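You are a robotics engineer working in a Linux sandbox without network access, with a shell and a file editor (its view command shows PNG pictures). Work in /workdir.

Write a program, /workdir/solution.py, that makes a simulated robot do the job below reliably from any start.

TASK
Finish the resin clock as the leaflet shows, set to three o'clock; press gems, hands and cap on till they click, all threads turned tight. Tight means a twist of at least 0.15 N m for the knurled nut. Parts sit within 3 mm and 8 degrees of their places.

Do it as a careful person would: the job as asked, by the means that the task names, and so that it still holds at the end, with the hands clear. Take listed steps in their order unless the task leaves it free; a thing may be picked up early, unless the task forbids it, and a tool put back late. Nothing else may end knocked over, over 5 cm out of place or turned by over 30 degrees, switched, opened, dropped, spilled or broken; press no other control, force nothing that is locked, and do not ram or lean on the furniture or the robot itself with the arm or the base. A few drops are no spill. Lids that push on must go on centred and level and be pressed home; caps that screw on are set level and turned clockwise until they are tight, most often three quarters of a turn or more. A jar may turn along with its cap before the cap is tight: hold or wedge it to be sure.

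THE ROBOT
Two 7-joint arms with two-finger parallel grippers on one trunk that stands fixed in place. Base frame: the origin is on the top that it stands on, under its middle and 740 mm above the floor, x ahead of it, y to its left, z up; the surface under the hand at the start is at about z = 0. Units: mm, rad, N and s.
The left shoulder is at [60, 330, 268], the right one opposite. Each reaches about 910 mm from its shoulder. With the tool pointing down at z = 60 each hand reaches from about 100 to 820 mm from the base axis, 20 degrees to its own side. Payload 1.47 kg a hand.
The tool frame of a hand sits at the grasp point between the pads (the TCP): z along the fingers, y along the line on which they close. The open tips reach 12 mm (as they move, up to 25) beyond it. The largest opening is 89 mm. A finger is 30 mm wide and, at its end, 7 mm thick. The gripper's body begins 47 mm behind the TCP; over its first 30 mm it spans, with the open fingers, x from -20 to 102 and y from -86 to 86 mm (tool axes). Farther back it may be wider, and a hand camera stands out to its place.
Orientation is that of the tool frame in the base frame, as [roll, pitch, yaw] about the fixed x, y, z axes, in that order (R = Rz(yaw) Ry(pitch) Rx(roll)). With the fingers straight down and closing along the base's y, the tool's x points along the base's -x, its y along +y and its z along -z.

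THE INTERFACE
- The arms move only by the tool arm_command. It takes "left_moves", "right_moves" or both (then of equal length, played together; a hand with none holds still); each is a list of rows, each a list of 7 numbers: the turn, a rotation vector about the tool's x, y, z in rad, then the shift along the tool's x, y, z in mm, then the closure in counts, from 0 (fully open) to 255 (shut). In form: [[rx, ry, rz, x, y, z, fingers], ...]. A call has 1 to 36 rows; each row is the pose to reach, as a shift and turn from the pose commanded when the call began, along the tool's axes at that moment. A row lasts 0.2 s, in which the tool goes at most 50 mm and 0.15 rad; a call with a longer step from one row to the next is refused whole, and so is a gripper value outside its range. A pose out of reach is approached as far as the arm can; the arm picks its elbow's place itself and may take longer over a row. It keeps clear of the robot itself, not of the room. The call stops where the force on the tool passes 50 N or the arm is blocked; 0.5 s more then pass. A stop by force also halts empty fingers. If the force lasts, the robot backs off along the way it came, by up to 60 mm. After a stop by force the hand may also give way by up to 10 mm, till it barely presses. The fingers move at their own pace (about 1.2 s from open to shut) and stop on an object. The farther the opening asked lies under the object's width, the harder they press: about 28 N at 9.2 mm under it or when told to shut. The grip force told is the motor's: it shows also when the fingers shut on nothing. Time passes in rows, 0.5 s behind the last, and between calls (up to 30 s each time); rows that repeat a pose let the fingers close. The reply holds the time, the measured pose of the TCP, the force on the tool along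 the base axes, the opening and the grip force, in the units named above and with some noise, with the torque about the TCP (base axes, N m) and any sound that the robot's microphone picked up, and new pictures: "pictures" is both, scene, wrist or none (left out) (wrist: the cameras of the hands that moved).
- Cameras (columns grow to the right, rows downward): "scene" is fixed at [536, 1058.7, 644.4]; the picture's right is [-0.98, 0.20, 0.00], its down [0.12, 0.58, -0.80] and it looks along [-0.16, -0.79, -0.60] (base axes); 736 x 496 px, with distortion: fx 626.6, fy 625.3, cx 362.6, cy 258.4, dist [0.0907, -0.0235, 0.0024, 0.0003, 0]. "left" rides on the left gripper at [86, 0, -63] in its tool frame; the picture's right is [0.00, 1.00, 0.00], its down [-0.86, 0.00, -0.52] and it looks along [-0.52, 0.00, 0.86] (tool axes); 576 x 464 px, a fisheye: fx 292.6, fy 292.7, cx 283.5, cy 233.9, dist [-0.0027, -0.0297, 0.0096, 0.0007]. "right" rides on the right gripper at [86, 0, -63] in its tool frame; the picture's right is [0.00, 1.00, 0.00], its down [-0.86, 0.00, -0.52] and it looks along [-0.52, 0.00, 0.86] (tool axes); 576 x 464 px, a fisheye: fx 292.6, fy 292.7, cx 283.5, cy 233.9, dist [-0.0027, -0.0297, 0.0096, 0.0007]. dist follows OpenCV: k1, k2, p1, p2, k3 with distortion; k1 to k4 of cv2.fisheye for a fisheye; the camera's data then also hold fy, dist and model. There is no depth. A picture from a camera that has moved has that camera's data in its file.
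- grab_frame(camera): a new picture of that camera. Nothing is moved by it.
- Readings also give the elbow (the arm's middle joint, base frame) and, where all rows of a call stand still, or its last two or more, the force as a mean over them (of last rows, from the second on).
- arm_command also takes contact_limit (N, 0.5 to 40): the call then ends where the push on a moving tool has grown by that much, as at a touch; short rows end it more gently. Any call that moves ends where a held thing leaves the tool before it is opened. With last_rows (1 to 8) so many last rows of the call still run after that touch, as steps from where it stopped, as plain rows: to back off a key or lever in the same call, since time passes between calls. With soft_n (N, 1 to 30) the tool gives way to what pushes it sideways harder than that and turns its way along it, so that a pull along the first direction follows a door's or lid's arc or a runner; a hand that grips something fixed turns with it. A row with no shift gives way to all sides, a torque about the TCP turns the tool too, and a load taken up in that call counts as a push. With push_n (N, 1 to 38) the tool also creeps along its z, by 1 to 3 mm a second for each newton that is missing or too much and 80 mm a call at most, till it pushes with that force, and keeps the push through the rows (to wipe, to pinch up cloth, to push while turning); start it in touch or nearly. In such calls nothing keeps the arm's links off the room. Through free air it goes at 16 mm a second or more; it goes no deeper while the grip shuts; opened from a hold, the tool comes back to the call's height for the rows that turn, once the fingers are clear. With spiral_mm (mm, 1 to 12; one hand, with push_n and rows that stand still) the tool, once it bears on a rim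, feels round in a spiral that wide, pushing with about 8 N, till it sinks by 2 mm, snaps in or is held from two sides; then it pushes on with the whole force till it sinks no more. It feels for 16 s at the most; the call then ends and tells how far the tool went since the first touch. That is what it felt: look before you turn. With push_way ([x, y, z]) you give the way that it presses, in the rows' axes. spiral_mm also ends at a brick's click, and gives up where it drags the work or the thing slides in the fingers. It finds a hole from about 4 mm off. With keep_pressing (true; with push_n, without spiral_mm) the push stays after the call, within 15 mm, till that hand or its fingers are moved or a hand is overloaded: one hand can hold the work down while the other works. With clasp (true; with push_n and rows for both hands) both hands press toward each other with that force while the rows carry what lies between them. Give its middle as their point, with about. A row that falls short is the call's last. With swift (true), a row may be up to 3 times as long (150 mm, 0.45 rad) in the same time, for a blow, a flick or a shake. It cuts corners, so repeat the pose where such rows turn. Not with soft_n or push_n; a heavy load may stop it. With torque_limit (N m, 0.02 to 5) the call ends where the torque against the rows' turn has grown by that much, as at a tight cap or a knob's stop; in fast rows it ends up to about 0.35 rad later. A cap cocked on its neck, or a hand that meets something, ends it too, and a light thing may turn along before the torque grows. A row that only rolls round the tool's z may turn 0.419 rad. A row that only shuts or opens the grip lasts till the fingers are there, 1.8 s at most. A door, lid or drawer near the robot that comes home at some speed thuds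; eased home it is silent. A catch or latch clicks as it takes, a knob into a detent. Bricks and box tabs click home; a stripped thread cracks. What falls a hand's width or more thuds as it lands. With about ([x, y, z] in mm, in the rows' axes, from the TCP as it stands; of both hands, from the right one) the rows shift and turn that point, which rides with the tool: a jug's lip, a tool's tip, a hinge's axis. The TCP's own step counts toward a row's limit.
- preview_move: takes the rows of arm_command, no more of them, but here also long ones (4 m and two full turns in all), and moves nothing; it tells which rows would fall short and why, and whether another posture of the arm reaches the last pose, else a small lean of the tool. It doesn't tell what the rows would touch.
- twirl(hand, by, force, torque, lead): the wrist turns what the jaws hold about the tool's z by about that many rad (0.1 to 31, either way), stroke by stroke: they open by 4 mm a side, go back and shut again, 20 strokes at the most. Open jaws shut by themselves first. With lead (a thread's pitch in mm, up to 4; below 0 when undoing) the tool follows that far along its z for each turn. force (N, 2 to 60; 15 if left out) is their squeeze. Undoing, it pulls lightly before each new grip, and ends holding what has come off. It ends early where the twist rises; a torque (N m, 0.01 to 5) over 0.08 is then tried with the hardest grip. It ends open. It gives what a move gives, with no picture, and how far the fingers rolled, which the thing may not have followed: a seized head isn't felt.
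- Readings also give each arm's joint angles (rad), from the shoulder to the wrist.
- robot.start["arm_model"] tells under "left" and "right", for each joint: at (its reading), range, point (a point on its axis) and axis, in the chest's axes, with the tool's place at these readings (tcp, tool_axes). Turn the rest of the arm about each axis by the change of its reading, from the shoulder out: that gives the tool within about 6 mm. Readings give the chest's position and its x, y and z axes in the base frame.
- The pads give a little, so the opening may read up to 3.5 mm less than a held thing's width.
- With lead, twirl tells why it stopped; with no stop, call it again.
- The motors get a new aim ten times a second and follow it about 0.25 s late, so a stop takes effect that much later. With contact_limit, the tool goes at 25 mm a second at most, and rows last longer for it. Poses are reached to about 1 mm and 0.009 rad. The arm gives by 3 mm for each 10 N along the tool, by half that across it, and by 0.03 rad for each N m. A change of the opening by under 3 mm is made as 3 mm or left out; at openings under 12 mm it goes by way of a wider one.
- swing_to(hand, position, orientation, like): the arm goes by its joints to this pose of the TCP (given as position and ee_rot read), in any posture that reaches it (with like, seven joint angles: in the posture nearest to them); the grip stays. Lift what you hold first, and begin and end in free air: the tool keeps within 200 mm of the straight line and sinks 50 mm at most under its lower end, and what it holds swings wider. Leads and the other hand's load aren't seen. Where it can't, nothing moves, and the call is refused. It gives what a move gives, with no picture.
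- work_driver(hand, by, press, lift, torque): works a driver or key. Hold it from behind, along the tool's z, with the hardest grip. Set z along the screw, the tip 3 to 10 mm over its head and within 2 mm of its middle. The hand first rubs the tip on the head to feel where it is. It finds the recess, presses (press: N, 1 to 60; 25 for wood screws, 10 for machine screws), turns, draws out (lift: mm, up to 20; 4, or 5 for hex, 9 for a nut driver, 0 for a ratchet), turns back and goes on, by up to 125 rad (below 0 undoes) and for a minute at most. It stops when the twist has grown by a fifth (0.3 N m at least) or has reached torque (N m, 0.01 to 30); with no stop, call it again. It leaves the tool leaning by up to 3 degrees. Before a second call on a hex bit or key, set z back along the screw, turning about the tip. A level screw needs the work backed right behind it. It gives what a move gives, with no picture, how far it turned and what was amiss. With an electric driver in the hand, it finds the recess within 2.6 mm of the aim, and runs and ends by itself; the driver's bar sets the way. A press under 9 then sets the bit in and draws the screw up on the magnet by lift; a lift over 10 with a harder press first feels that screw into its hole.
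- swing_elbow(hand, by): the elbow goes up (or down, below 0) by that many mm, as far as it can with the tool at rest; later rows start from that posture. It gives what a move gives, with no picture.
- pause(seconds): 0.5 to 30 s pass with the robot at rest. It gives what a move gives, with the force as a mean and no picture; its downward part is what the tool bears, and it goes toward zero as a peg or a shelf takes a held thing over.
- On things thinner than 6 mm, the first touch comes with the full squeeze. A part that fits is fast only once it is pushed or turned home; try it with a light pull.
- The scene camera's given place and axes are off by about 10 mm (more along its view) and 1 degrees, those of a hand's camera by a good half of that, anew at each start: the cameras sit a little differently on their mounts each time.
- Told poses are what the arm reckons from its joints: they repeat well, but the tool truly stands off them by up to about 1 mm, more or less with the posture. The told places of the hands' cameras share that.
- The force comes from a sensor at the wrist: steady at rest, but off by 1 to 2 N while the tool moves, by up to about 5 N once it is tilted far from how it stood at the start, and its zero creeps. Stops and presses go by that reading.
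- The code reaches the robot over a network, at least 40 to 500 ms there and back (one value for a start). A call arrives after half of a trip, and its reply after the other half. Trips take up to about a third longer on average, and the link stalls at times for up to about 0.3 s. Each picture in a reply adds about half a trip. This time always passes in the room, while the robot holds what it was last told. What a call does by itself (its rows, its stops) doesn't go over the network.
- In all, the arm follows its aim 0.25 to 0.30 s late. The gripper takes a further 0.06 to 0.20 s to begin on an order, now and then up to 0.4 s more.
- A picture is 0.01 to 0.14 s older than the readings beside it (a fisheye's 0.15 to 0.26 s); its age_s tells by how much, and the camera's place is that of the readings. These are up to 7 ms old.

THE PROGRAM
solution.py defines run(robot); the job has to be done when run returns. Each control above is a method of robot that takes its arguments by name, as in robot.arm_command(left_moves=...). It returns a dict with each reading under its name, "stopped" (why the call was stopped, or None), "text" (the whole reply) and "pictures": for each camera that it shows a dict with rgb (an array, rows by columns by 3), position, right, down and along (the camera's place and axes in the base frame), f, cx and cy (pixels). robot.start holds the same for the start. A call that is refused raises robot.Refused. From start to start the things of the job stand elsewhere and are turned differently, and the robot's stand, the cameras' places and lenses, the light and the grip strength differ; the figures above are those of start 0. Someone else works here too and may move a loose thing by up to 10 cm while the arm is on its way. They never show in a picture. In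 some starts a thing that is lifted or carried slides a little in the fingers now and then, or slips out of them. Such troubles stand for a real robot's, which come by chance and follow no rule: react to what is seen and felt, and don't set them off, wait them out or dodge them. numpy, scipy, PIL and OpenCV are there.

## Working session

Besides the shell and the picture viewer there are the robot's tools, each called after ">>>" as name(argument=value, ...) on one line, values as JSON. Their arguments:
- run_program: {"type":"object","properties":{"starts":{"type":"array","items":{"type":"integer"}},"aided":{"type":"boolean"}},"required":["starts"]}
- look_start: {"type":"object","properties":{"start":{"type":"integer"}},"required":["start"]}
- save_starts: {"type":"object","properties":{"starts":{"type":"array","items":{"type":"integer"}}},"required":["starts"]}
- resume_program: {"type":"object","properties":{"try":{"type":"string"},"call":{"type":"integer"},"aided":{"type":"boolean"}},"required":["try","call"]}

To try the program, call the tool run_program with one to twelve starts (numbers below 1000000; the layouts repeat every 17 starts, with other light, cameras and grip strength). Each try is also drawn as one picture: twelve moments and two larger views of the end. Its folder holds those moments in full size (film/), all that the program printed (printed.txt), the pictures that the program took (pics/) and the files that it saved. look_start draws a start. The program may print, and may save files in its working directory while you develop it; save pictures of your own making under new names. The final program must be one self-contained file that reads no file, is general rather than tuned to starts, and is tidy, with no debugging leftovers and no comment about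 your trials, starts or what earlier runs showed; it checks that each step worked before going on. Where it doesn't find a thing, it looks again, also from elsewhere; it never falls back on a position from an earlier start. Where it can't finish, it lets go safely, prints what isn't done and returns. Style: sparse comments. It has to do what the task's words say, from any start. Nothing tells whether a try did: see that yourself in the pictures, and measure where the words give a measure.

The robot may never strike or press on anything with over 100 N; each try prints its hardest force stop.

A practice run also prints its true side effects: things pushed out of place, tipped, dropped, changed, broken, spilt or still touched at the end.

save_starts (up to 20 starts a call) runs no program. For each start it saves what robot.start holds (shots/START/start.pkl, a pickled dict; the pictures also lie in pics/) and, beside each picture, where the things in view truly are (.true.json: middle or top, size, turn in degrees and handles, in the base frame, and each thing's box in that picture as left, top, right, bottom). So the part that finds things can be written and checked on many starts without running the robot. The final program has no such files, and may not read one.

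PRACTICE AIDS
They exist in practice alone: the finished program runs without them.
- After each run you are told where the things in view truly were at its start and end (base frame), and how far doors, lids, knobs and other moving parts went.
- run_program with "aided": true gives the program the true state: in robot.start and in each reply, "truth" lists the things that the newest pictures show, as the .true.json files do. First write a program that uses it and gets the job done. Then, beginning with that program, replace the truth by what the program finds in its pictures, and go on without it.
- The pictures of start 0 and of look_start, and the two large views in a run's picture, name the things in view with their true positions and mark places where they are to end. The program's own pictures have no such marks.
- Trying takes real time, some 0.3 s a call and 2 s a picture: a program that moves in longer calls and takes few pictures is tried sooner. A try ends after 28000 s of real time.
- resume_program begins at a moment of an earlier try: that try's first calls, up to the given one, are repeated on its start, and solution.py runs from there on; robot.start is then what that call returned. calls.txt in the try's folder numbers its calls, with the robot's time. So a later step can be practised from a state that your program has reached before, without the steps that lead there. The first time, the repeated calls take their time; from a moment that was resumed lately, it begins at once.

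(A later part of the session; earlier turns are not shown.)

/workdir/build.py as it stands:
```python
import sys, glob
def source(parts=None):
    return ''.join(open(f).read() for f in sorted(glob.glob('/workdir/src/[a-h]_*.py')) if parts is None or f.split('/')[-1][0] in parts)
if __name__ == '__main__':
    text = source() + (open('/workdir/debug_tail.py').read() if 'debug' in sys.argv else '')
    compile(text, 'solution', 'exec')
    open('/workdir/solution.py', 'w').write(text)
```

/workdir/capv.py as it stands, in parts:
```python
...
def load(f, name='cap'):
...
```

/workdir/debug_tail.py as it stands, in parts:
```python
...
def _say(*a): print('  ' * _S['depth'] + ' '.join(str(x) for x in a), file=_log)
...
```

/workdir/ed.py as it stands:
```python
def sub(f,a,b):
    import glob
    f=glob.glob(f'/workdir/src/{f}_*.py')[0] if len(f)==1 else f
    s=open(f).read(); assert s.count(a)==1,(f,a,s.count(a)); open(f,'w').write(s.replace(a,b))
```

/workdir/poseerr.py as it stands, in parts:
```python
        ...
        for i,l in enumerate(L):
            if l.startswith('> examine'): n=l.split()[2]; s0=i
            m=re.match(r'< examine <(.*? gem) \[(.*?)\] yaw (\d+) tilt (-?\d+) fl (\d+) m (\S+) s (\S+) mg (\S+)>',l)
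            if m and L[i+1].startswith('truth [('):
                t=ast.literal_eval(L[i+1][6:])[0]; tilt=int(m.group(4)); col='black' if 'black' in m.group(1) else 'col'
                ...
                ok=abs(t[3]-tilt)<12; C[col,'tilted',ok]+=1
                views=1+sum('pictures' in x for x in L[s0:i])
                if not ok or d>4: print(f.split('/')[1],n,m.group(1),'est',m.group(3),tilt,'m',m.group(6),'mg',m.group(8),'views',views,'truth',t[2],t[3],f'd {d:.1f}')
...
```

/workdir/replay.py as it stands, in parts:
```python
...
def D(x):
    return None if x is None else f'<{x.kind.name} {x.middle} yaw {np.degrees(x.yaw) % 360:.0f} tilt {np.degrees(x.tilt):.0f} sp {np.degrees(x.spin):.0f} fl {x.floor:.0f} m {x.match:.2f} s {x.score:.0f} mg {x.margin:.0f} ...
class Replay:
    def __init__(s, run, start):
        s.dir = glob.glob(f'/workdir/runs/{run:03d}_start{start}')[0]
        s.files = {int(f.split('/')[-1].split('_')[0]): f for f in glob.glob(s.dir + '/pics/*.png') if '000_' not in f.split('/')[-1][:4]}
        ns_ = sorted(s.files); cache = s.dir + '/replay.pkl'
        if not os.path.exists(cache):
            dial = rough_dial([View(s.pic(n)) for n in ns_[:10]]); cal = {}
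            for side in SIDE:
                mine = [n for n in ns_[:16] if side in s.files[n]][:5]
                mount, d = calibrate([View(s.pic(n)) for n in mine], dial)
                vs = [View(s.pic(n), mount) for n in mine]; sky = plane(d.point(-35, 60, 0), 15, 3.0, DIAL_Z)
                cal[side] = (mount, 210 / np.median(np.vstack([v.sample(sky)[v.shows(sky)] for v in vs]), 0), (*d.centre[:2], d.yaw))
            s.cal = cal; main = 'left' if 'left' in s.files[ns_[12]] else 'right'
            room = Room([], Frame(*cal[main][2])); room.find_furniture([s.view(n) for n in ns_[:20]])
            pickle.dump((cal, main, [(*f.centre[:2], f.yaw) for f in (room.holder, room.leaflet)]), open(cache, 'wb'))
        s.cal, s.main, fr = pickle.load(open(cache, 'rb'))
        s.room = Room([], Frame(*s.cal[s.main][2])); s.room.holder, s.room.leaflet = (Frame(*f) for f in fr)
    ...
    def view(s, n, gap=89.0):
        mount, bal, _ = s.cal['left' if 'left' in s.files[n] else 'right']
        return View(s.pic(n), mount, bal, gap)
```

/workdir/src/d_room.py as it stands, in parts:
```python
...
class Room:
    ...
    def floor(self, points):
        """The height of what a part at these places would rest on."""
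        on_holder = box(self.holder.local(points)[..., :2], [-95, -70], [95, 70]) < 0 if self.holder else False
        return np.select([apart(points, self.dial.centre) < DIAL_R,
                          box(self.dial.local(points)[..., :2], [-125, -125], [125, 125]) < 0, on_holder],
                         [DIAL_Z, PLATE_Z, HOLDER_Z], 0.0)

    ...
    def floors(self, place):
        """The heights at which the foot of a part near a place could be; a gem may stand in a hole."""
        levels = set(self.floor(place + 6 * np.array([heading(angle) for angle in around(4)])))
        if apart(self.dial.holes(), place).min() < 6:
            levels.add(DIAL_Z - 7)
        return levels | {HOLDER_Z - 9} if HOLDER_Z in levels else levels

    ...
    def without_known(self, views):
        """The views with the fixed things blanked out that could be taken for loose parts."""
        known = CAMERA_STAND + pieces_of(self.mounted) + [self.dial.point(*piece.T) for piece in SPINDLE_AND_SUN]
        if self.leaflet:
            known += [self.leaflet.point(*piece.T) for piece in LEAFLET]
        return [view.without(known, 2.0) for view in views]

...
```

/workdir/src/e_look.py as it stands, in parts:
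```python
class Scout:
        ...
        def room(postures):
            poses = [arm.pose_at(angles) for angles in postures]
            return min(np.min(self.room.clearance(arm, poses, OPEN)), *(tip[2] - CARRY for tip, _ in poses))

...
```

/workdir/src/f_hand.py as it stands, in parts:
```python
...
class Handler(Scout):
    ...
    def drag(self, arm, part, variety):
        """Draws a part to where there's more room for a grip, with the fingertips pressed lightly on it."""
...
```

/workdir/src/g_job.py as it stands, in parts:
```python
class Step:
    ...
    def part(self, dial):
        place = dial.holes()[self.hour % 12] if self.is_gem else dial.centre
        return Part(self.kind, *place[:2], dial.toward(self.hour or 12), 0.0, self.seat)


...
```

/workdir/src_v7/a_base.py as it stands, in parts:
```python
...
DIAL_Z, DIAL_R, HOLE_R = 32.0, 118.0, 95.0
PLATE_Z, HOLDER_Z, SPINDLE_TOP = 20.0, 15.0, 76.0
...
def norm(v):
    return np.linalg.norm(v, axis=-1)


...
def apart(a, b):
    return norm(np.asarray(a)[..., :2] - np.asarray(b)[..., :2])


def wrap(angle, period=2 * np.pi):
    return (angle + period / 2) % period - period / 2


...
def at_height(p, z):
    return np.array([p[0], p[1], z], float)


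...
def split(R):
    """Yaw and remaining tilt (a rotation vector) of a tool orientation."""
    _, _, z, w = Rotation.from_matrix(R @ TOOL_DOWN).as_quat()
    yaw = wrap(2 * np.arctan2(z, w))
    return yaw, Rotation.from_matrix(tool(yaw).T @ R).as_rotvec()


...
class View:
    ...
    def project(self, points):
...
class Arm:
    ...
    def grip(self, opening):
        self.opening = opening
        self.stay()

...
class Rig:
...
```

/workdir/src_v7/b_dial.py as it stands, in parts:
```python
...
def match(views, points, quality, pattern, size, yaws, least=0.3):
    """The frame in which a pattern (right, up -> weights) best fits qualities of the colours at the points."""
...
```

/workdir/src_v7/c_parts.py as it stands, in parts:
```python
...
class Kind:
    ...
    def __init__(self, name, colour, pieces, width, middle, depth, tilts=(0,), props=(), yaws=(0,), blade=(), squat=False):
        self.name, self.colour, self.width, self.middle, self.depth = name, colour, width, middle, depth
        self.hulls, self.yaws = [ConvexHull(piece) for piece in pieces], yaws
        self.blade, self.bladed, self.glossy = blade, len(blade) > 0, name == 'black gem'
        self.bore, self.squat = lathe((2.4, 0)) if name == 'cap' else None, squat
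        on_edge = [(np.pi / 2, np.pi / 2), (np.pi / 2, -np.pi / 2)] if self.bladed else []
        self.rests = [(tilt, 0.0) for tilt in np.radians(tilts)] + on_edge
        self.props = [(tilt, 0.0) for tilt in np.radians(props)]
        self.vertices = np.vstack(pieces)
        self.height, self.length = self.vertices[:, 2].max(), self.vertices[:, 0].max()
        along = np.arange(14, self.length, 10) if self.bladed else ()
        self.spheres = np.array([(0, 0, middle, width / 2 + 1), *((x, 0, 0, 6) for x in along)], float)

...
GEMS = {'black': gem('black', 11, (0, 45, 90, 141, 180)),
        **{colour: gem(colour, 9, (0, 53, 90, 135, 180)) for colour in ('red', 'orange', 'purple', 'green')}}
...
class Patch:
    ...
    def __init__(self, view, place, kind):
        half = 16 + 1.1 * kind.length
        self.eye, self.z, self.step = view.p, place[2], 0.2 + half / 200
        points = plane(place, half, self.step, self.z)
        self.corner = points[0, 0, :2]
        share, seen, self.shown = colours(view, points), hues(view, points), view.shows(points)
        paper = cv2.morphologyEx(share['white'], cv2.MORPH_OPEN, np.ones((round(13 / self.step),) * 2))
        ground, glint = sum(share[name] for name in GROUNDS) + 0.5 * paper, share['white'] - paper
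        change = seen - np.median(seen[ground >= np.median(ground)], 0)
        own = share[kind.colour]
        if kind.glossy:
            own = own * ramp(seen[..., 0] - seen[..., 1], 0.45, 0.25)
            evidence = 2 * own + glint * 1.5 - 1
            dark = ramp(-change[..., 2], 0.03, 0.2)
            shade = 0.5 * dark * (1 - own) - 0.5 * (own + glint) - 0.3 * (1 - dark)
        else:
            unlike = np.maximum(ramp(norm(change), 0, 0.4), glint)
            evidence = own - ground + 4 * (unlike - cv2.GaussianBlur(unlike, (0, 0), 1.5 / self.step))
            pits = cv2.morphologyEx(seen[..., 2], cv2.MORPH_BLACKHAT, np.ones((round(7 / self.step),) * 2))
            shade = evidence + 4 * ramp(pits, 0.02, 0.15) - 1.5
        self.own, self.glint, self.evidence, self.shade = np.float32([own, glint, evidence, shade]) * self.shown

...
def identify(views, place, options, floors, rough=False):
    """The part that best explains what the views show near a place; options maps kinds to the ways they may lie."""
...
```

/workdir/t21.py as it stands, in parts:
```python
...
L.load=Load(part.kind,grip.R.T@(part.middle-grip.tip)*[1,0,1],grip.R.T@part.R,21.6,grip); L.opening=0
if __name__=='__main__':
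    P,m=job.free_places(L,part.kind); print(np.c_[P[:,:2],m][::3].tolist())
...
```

```bash
cd /workdir; cat > blk.py <<'E'
from replay import *
import re, ast, sys
def cases(runs, colour='black gem'):
    out = []
    for run in runs:
        for f in sorted(glob.glob(f'runs/{run:03d}_*/log.txt')):
            start = int(f.split('/')[1].split('start')[1]); L = [l.strip() for l in open(f)]
            files = sorted(int(x.split('/')[-1].split('_')[0]) for x in glob.glob(f[:-7] + 'pics/*.png') if not x.split('/')[-1].startswith('000_'))
            k = -1; pics = []
            if sum(l.startswith('. #') and 'pictures' in l for l in L) != len(files): print('mismatch', f); continue
            for i, l in enumerate(L):
                if l.startswith('. #') and 'pictures' in l: k += 1; pics.append(files[k])
                if l.startswith('> examine'): pics = pics[-1:]; n = int(l.split()[2][1:])
                m = re.match(r'< examine <(.*? gem) \[(.*?)\] yaw (\d+) tilt (-?\d+) fl (\d+)', l)
                if m and m.group(1) == colour and L[i + 1].startswith('truth [('):
                    t = ast.literal_eval(L[i + 1][6:])[0]
                    if t[0] == colour: out.append(dict(run=run, start=start, n=n, pics=list(pics), est=(np.array(m.group(2).split(), float), int(m.group(3)), int(m.group(4)), int(m.group(5))), truth=t))
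    return out
if __name__ == '__main__':
    cs = cases([56, 57, 58, 61, 62]); pickle.dump(cs, open('blk.pkl', 'wb')); print(len(cs))
    rows = []
    for c in cs:
        t = c['truth']; dy = abs(wrap(np.radians(c['est'][1] - t[2] - 90)))
        if abs(t[3] - c['est'][2]) > 12 or c['est'][2] == 90 and apart(c['est'][0], t[1]) > 2.9:
            r = Replay(c['run'], c['start']); tiles = []
            for n in c['pics'][:3]:
                v = r.view(n); u = v.project(np.array(t[1])).astype(int)
                im = cv2.getRectSubPix(v.rgb, (80, 80), (float(u[0]), float(u[1]))); im = cv2.resize(im[..., ::-1], None, fx=2, fy=2, interpolation=cv2.INTER_CUBIC)
                tiles.append(np.uint8(255 * (im / 255) ** 0.7))
            while len(tiles) < 3: tiles.append(tiles[0] * 0)
            row = np.hstack(tiles); cv2.putText(row, f"{c['start']}#{c['n']} est {c['est'][2]} true {t[3]}", (3, 14), 0, .5, (0, 255, 255), 1); rows.append(row)
    while len(rows) % 3: rows.append(rows[0] * 0)
    cv2.imwrite('v/blk.png', np.vstack([np.hstack(rows[i:i + 3]) for i in range(0, len(rows), 3)]))
E
time python3 blk.py
```

```text
260
real	1m5.267s
user	1m3.244s
sys	0m2.090s
```

View /workdir/v/blk.png

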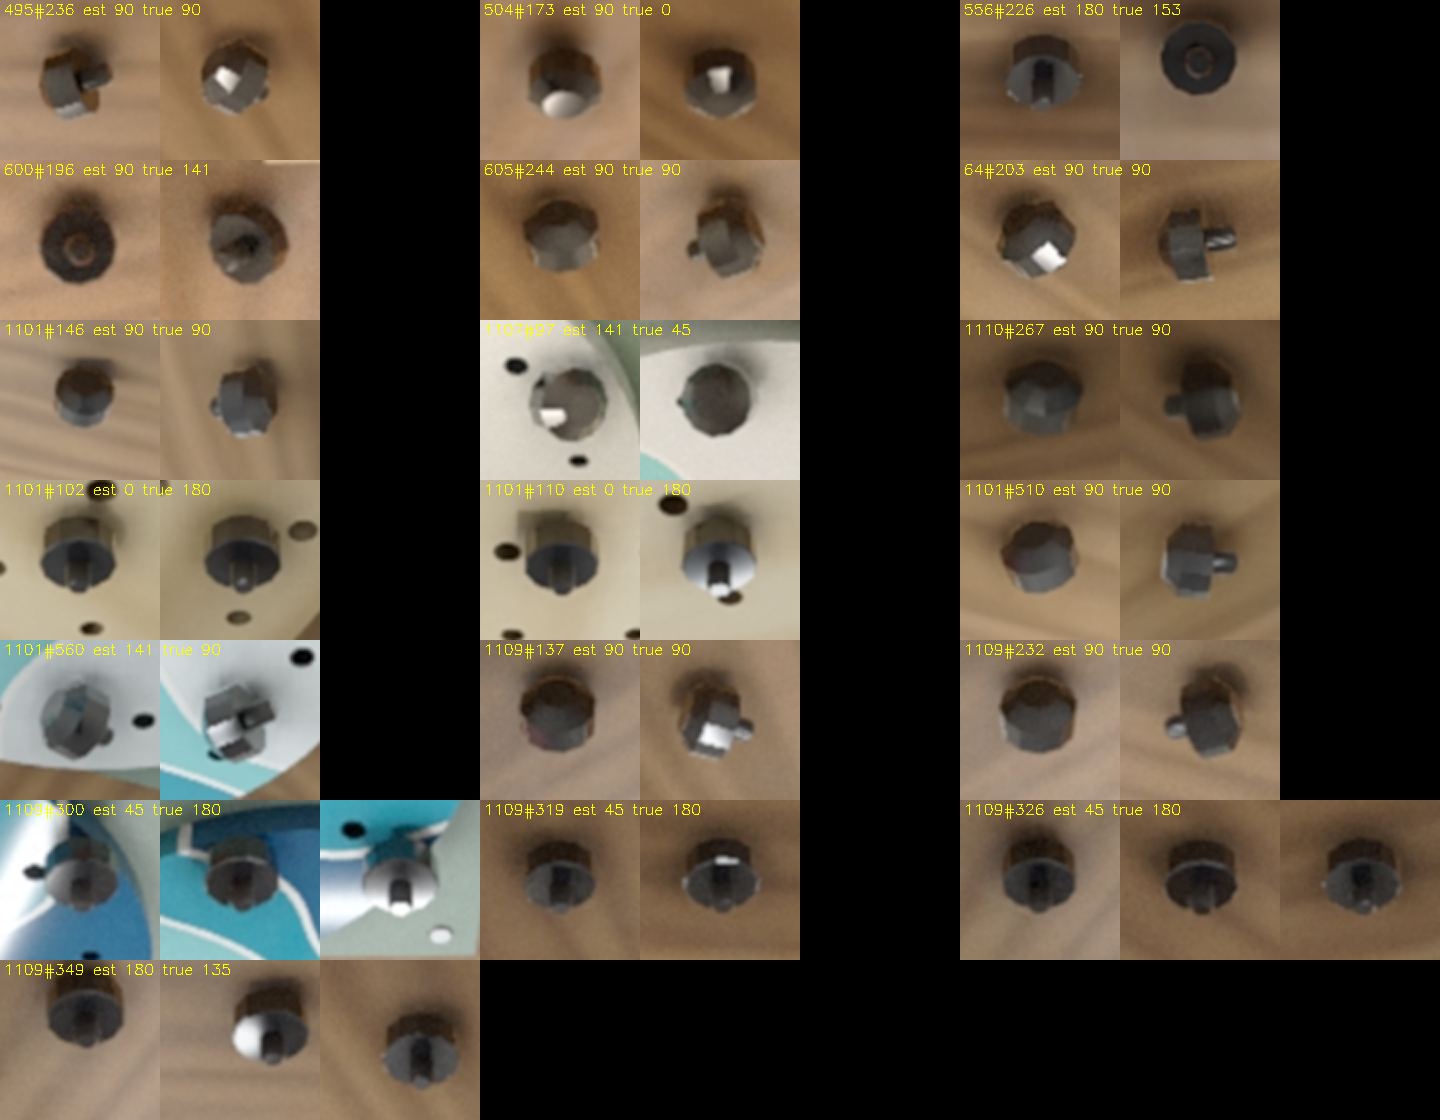

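```bash
cd /workdir; cat > t27.py <<'E'
from replay import *
cs = pickle.load(open('blk.pkl', 'rb')); G = GEMS['black']
for start, ns_ in ((1109, (319, 326)), (1101, (102, 110)), (1109, (300,))):
    cc = [c for c in cs if c['run'] == 62 and c['start'] == start and c['n'] in ns_]
    r = Replay(62, start); vs = r.room.without_known([r.view(n) for c in cc for n in c['pics']]); t = cc[0]['truth']; print(t, [np.round(v.p - t[1]) for v in vs])
    place = at_height(t[1], r.room.floor(np.array(t[1])) + 11)
    for k in range(2, len(vs) + 1): print('  ', k, D(identify(vs[:k], place, {G: G.rests}, r.room.floors(place))))
    for tilt in G.rests: print('      ', D(identify(vs, place, {G: [tilt]}, r.room.floors(place))))
E
python3 t27.py
```

```text
('black gem', [475.0, -561.0, 11.0], -34.0, 180) [array([  55., -119.,  115.]), array([-79., -98., 115.]), array([116., -47., 114.]), array([   5., -126.,  112.]), array([-109.,  -54.,  114.])]
   2 <black gem [ 475.4 -563.7   11. ] yaw 346 tilt 45 sp 0 fl 0 m 0.84 s 317 mg 38>
   3 <black gem [ 477.2 -562.2   11. ] yaw 14 tilt 45 sp 0 fl 0 m 0.80 s 289 mg 14>
   4 <black gem [ 476.8 -562.5   11. ] yaw 16 tilt 45 sp 0 fl 0 m 0.80 s 279 mg 65>
   5 <black gem [ 475.3 -563.4   11. ] yaw 344 tilt 45 sp 0 fl 0 m 0.77 s 260 mg 23>
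       <black gem [ 475.7 -565.1   12.5] yaw 0 tilt 0 sp 0 fl 0 m 0.69 s 217 mg inf>
       <black gem [ 475.3 -563.4   11. ] yaw 344 tilt 45 sp 0 fl 0 m 0.77 s 260 mg inf>
       <black gem [ 475.  -564.7   11. ] yaw 270 tilt 90 sp 0 fl 0 m 0.74 s 234 mg inf>
       <black gem [ 475.  -560.3   10.4] yaw 256 tilt 141 sp 0 fl 0 m 0.77 s 175 mg inf>
       <black gem [ 475.  -561.3    8.5] yaw 0 tilt 180 sp 0 fl 0 m 0.83 s 256 mg inf>
('black gem', [586.0, 346.0, 25.0], -121.0, 180) [array([122.,   6., 111.]), array([ 41., 115., 110.]), array([-84., -94., 111.]), array([  52., -113.,  110.])]
   2 <black gem [585.  343.3  18.5] yaw 0 tilt 0 sp 0 fl 6 m 0.78 s 300 mg 43>
   3 <black gem [585.3 344.8  18.5] yaw 0 tilt 0 sp 0 fl 6 m 0.64 s 236 mg 4>
   4 <black gem [584.5 347.2  18.5] yaw 0 tilt 0 sp 0 fl 6 m 0.66 s 223 mg 13>
       <black gem [584.5 347.2  18.5] yaw 0 tilt 0 sp 0 fl 6 m 0.66 s 223 mg 535>
       <black gem [587.9 345.7  26. ] yaw 332 tilt 45 sp 0 fl 15 m 0.80 s 215 mg 249>
       <black gem [585.2 343.8  17. ] yaw 62 tilt 90 sp 0 fl 6 m 0.61 s 205 mg 272>
       <black gem [587.  346.6  25.4] yaw 29 tilt 141 sp 0 fl 15 m 0.70 s 136 mg 316>
       <black gem [587.4 346.3  23.5] yaw 0 tilt 180 sp 0 fl 15 m 0.80 s 219 mg 754>
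('black gem', [402.0, -256.0, 43.0], -37.0, 180) [array([116., -44., 114.]), array([   4., -122.,  115.]), array([ 85.,  84., 114.])]
   2 <black gem [ 403.2 -262.    43. ] yaw 227 tilt 45 sp 0 fl 32 m 0.73 s 289 mg 151>
   3 <black gem [ 402.3 -256.    43. ] yaw 118 tilt 45 sp 0 fl 32 m 0.73 s 241 mg 188>
       <black gem [ 405.  -257.1   44.5] yaw 0 tilt 0 sp 0 fl 32 m 0.63 s 133 mg inf>
       <black gem [ 402.3 -256.    43. ] yaw 118 tilt 45 sp 0 fl 32 m 0.73 s 241 mg inf>
       <black gem [ 404.7 -259.7   43. ] yaw 313 tilt 90 sp 0 fl 32 m 0.69 s 140 mg inf>
       <black gem [ 403.8 -257.5   42.4] yaw 74 tilt 141 sp 0 fl 32 m 0.68 s 175 mg inf>
       <black gem [ 402.3 -256.8   40.5] yaw 0 tilt 180 sp 0 fl 32 m 0.78 s 178 mg inf>
```

```bash
cd /workdir; cat > blk2.py <<'E'
import sys, build, replay
from replay import *
cs = pickle.load(open('blk.pkl', 'rb'))
bad = {(556, 226), (1109, 349)}
tilted = [c for c in cs if c['truth'][3] > 3 and (c['start'], c['n']) not in bad]; up = [c for c in cs if c['truth'][3] <= 3]
up = up[::4] + [c for c in up if c['est'][2]]
OLD = "shade = 0.5 * dark * (1 - own) - 0.5 * (own + glint) - 0.3 * (1 - dark)"
def variant(name):
    src = build.source(); assert OLD in src
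    if name != 'old':
        a, b, c, d = name.split(',')
        src = src.replace(OLD, f"shade = {a} * dark * (1 - own) + {b} * own + {c} * glint + {d} * (1 - dark)")
    n = {}; exec(src, n); return n
R = {}
for name in sys.argv[1:]:
    n = variant(name); G = n['GEMS']['black']; errs = []; yawbad = 0; ds = []
    for c in tilted + up:
        r = R.setdefault((c['run'], c['start']), None) or Replay(c['run'], c['start']); R[c['run'], c['start']] = r
        c.setdefault('vs', None); c['vs'] = c['vs'] or r.room.without_known([r.view(k) for k in c['pics']])
        place = c['est'][0]; p = n['identify'](c['vs'], place, {G: G.rests}, r.room.floors(place)); t = c['truth']
        axis = p.R[:, 2]; off = apart(p.middle - 2 * axis, t[1])
        if abs(np.degrees(p.tilt) - t[3]) > 13: errs.append(f"{c['start']}#{c['n']}:{t[3]}>{np.degrees(p.tilt):.0f}/{p.margin:.0f}")
        else: ds.append(off); yawbad += t[3] == 90 and off > 2.6
    print(name, len(tilted), len(up), 'errs', len(errs), 'off90', yawbad, f'mean off {np.mean(ds):.2f}', *errs, flush=True)
E
(timeout 570 python3 blk2.py old 0.5,0.2,-0.5,-0.3 0.8,0.3,-0.5,-0.5 > /tmp/b1.txt 2>&1 &  timeout 570 python3 blk2.py 0.5,-0.1,-0.5,-0.3 0.8,-0.2,-0.5,-0.3 0.6,0.6,-0.5,-0.6 > /tmp/b2.txt 2>&1; wait); cat /tmp/b1.txt /tmp/b2.txt
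```

```text
old 64 50 errs 9 off90 1 mean off 0.93 600#196:141>90/54 1107#97:45>141/55 1101#102:180>0/42 1101#110:180>0/50 1101#560:90>141/102 1109#300:180>45/175 1109#319:180>45/38 1109#326:180>45/58 504#173:0>90/56
0.5,0.2,-0.5,-0.3 64 50 errs 7 off90 0 mean off 0.91 600#196:141>90/112 1101#102:180>0/28 1101#110:180>0/29 1101#560:90>141/41 1109#300:180>45/11 1109#319:180>45/1 504#173:0>90/71
0.8,0.3,-0.5,-0.5 64 50 errs 13 off90 0 mean off 0.92 71#252:45>90/4 600#196:141>90/157 1101#102:180>0/15 1101#314:45>90/25 1101#560:90>141/32 504#113:0>90/18 508#189:0>90/16 64#106:0>90/4 71#79:0>90/0 606#150:0>90/6 1105#119:0>90/3 1106#120:0>90/15 504#173:0>90/101
0.5,-0.1,-0.5,-0.3 64 50 errs 8 off90 1 mean off 0.91 600#196:141>90/86 1107#97:45>141/28 1101#102:180>0/42 1101#110:180>0/44 1101#560:90>141/68 1109#300:180>45/88 1109#319:180>45/28 504#173:0>90/64
0.8,-0.2,-0.5,-0.3 64 50 errs 8 off90 0 mean off 0.92 600#196:141>90/117 1107#97:45>141/21 1101#102:180>0/32 1101#110:180>0/40 1101#560:90>141/66 1109#300:180>45/86 1109#319:180>45/12 504#173:0>90/84
0.6,0.6,-0.5,-0.6 64 50 errs 16 off90 0 mean off 0.90 71#252:45>90/28 600#196:141>90/157 1101#314:45>90/25 1101#560:90>141/25 400#175:0>90/3 504#113:0>90/32 508#189:0>90/26 63#111:0>90/12 64#106:0>90/16 65#80:0>90/9 71#79:0>90/10 606#150:0>90/21 1105#119:0>90/11 1106#120:0>90/22 1109#186:0>90/6 504#173:0>90/97
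```

```bash
cd /workdir; python3 - <<'E'
from ed import sub
sub('c', "shade = 0.5 * dark * (1 - own) - 0.5 * (own + glint) - 0.3 * (1 - dark)", "shade = 0.5 * dark * (1 - own) + 0.15 * own - 0.5 * glint - 0.3 * (1 - dark)")
sub('e', "not (found and found.margin > 40):", "not (found and found.margin > (90 if found.kind.glossy else 40)):")
sub('a', "PLATE_Z, HOLDER_Z, SPINDLE_TOP = 20.0, 15.0, 76.0\n", "PLATE_Z, HOLDER_Z, SPINDLE_TOP = 20.0, 15.0, 76.0\nIN_DIAL, IN_HOLDER = 25.0, 6.0  # the foot of a gem that stands loose in a hole\n")
sub('d', "levels.add(DIAL_Z - 7)", "levels.add(IN_DIAL)")
sub('d', "levels | {HOLDER_Z - 9} if", "levels | {IN_HOLDER} if")
sub('f', """        spheres, ways = part.spheres(), np.array([30""", """        if part.floor in (IN_DIAL, IN_HOLDER):
            return False
        spheres, ways = part.spheres(), np.array([30""")
sub('f', """    def choose(self, arm, grips, variety=0):""", """    def failed_on(self, part):
        return [(arm, grip) for arm, grip in self.failures if apart(grip.tip, part.middle) < 25]

    def choose(self, arm, grips, variety=0):""")
sub('f', "for grip in (grip for by, grip in self.failures if by is arm and apart(grip.tip, part.middle) < 25):", "for grip in (grip for by, grip in self.failed_on(part) if by is arm):")
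sub('g', """            turnable = part.tilt""", """            if attempt % 3 == 2 and len(self.failed_on(part)) > 1 and self.drag(arm, part, attempt):
                return None
            turnable = part.tilt""")
E
cat >> debug_tail.py <<'E'
_logged1 = Rig.call
def _moved(self, name, **a):
    r = _logged1(self, name, **a)
    for t in r.get('truth') or []:
        c = np.array(t['centre']); known = _S.setdefault('seen', [])
        if not any(n == t['name'] and norm(c - p) < 2.5 for n, p in known):
            if _S['n'] > 75 and all(norm(c - arm.tip) > 45 for arm in self.arms) and c[2] < 30: _say('! new place', t['name'], c, t['tilt'])
            known.append((t['name'], c))
    return r
Rig.call = _moved
E
python3 build.py debug; awk 'length>125' src/*.py
```

```text
(no output)
```

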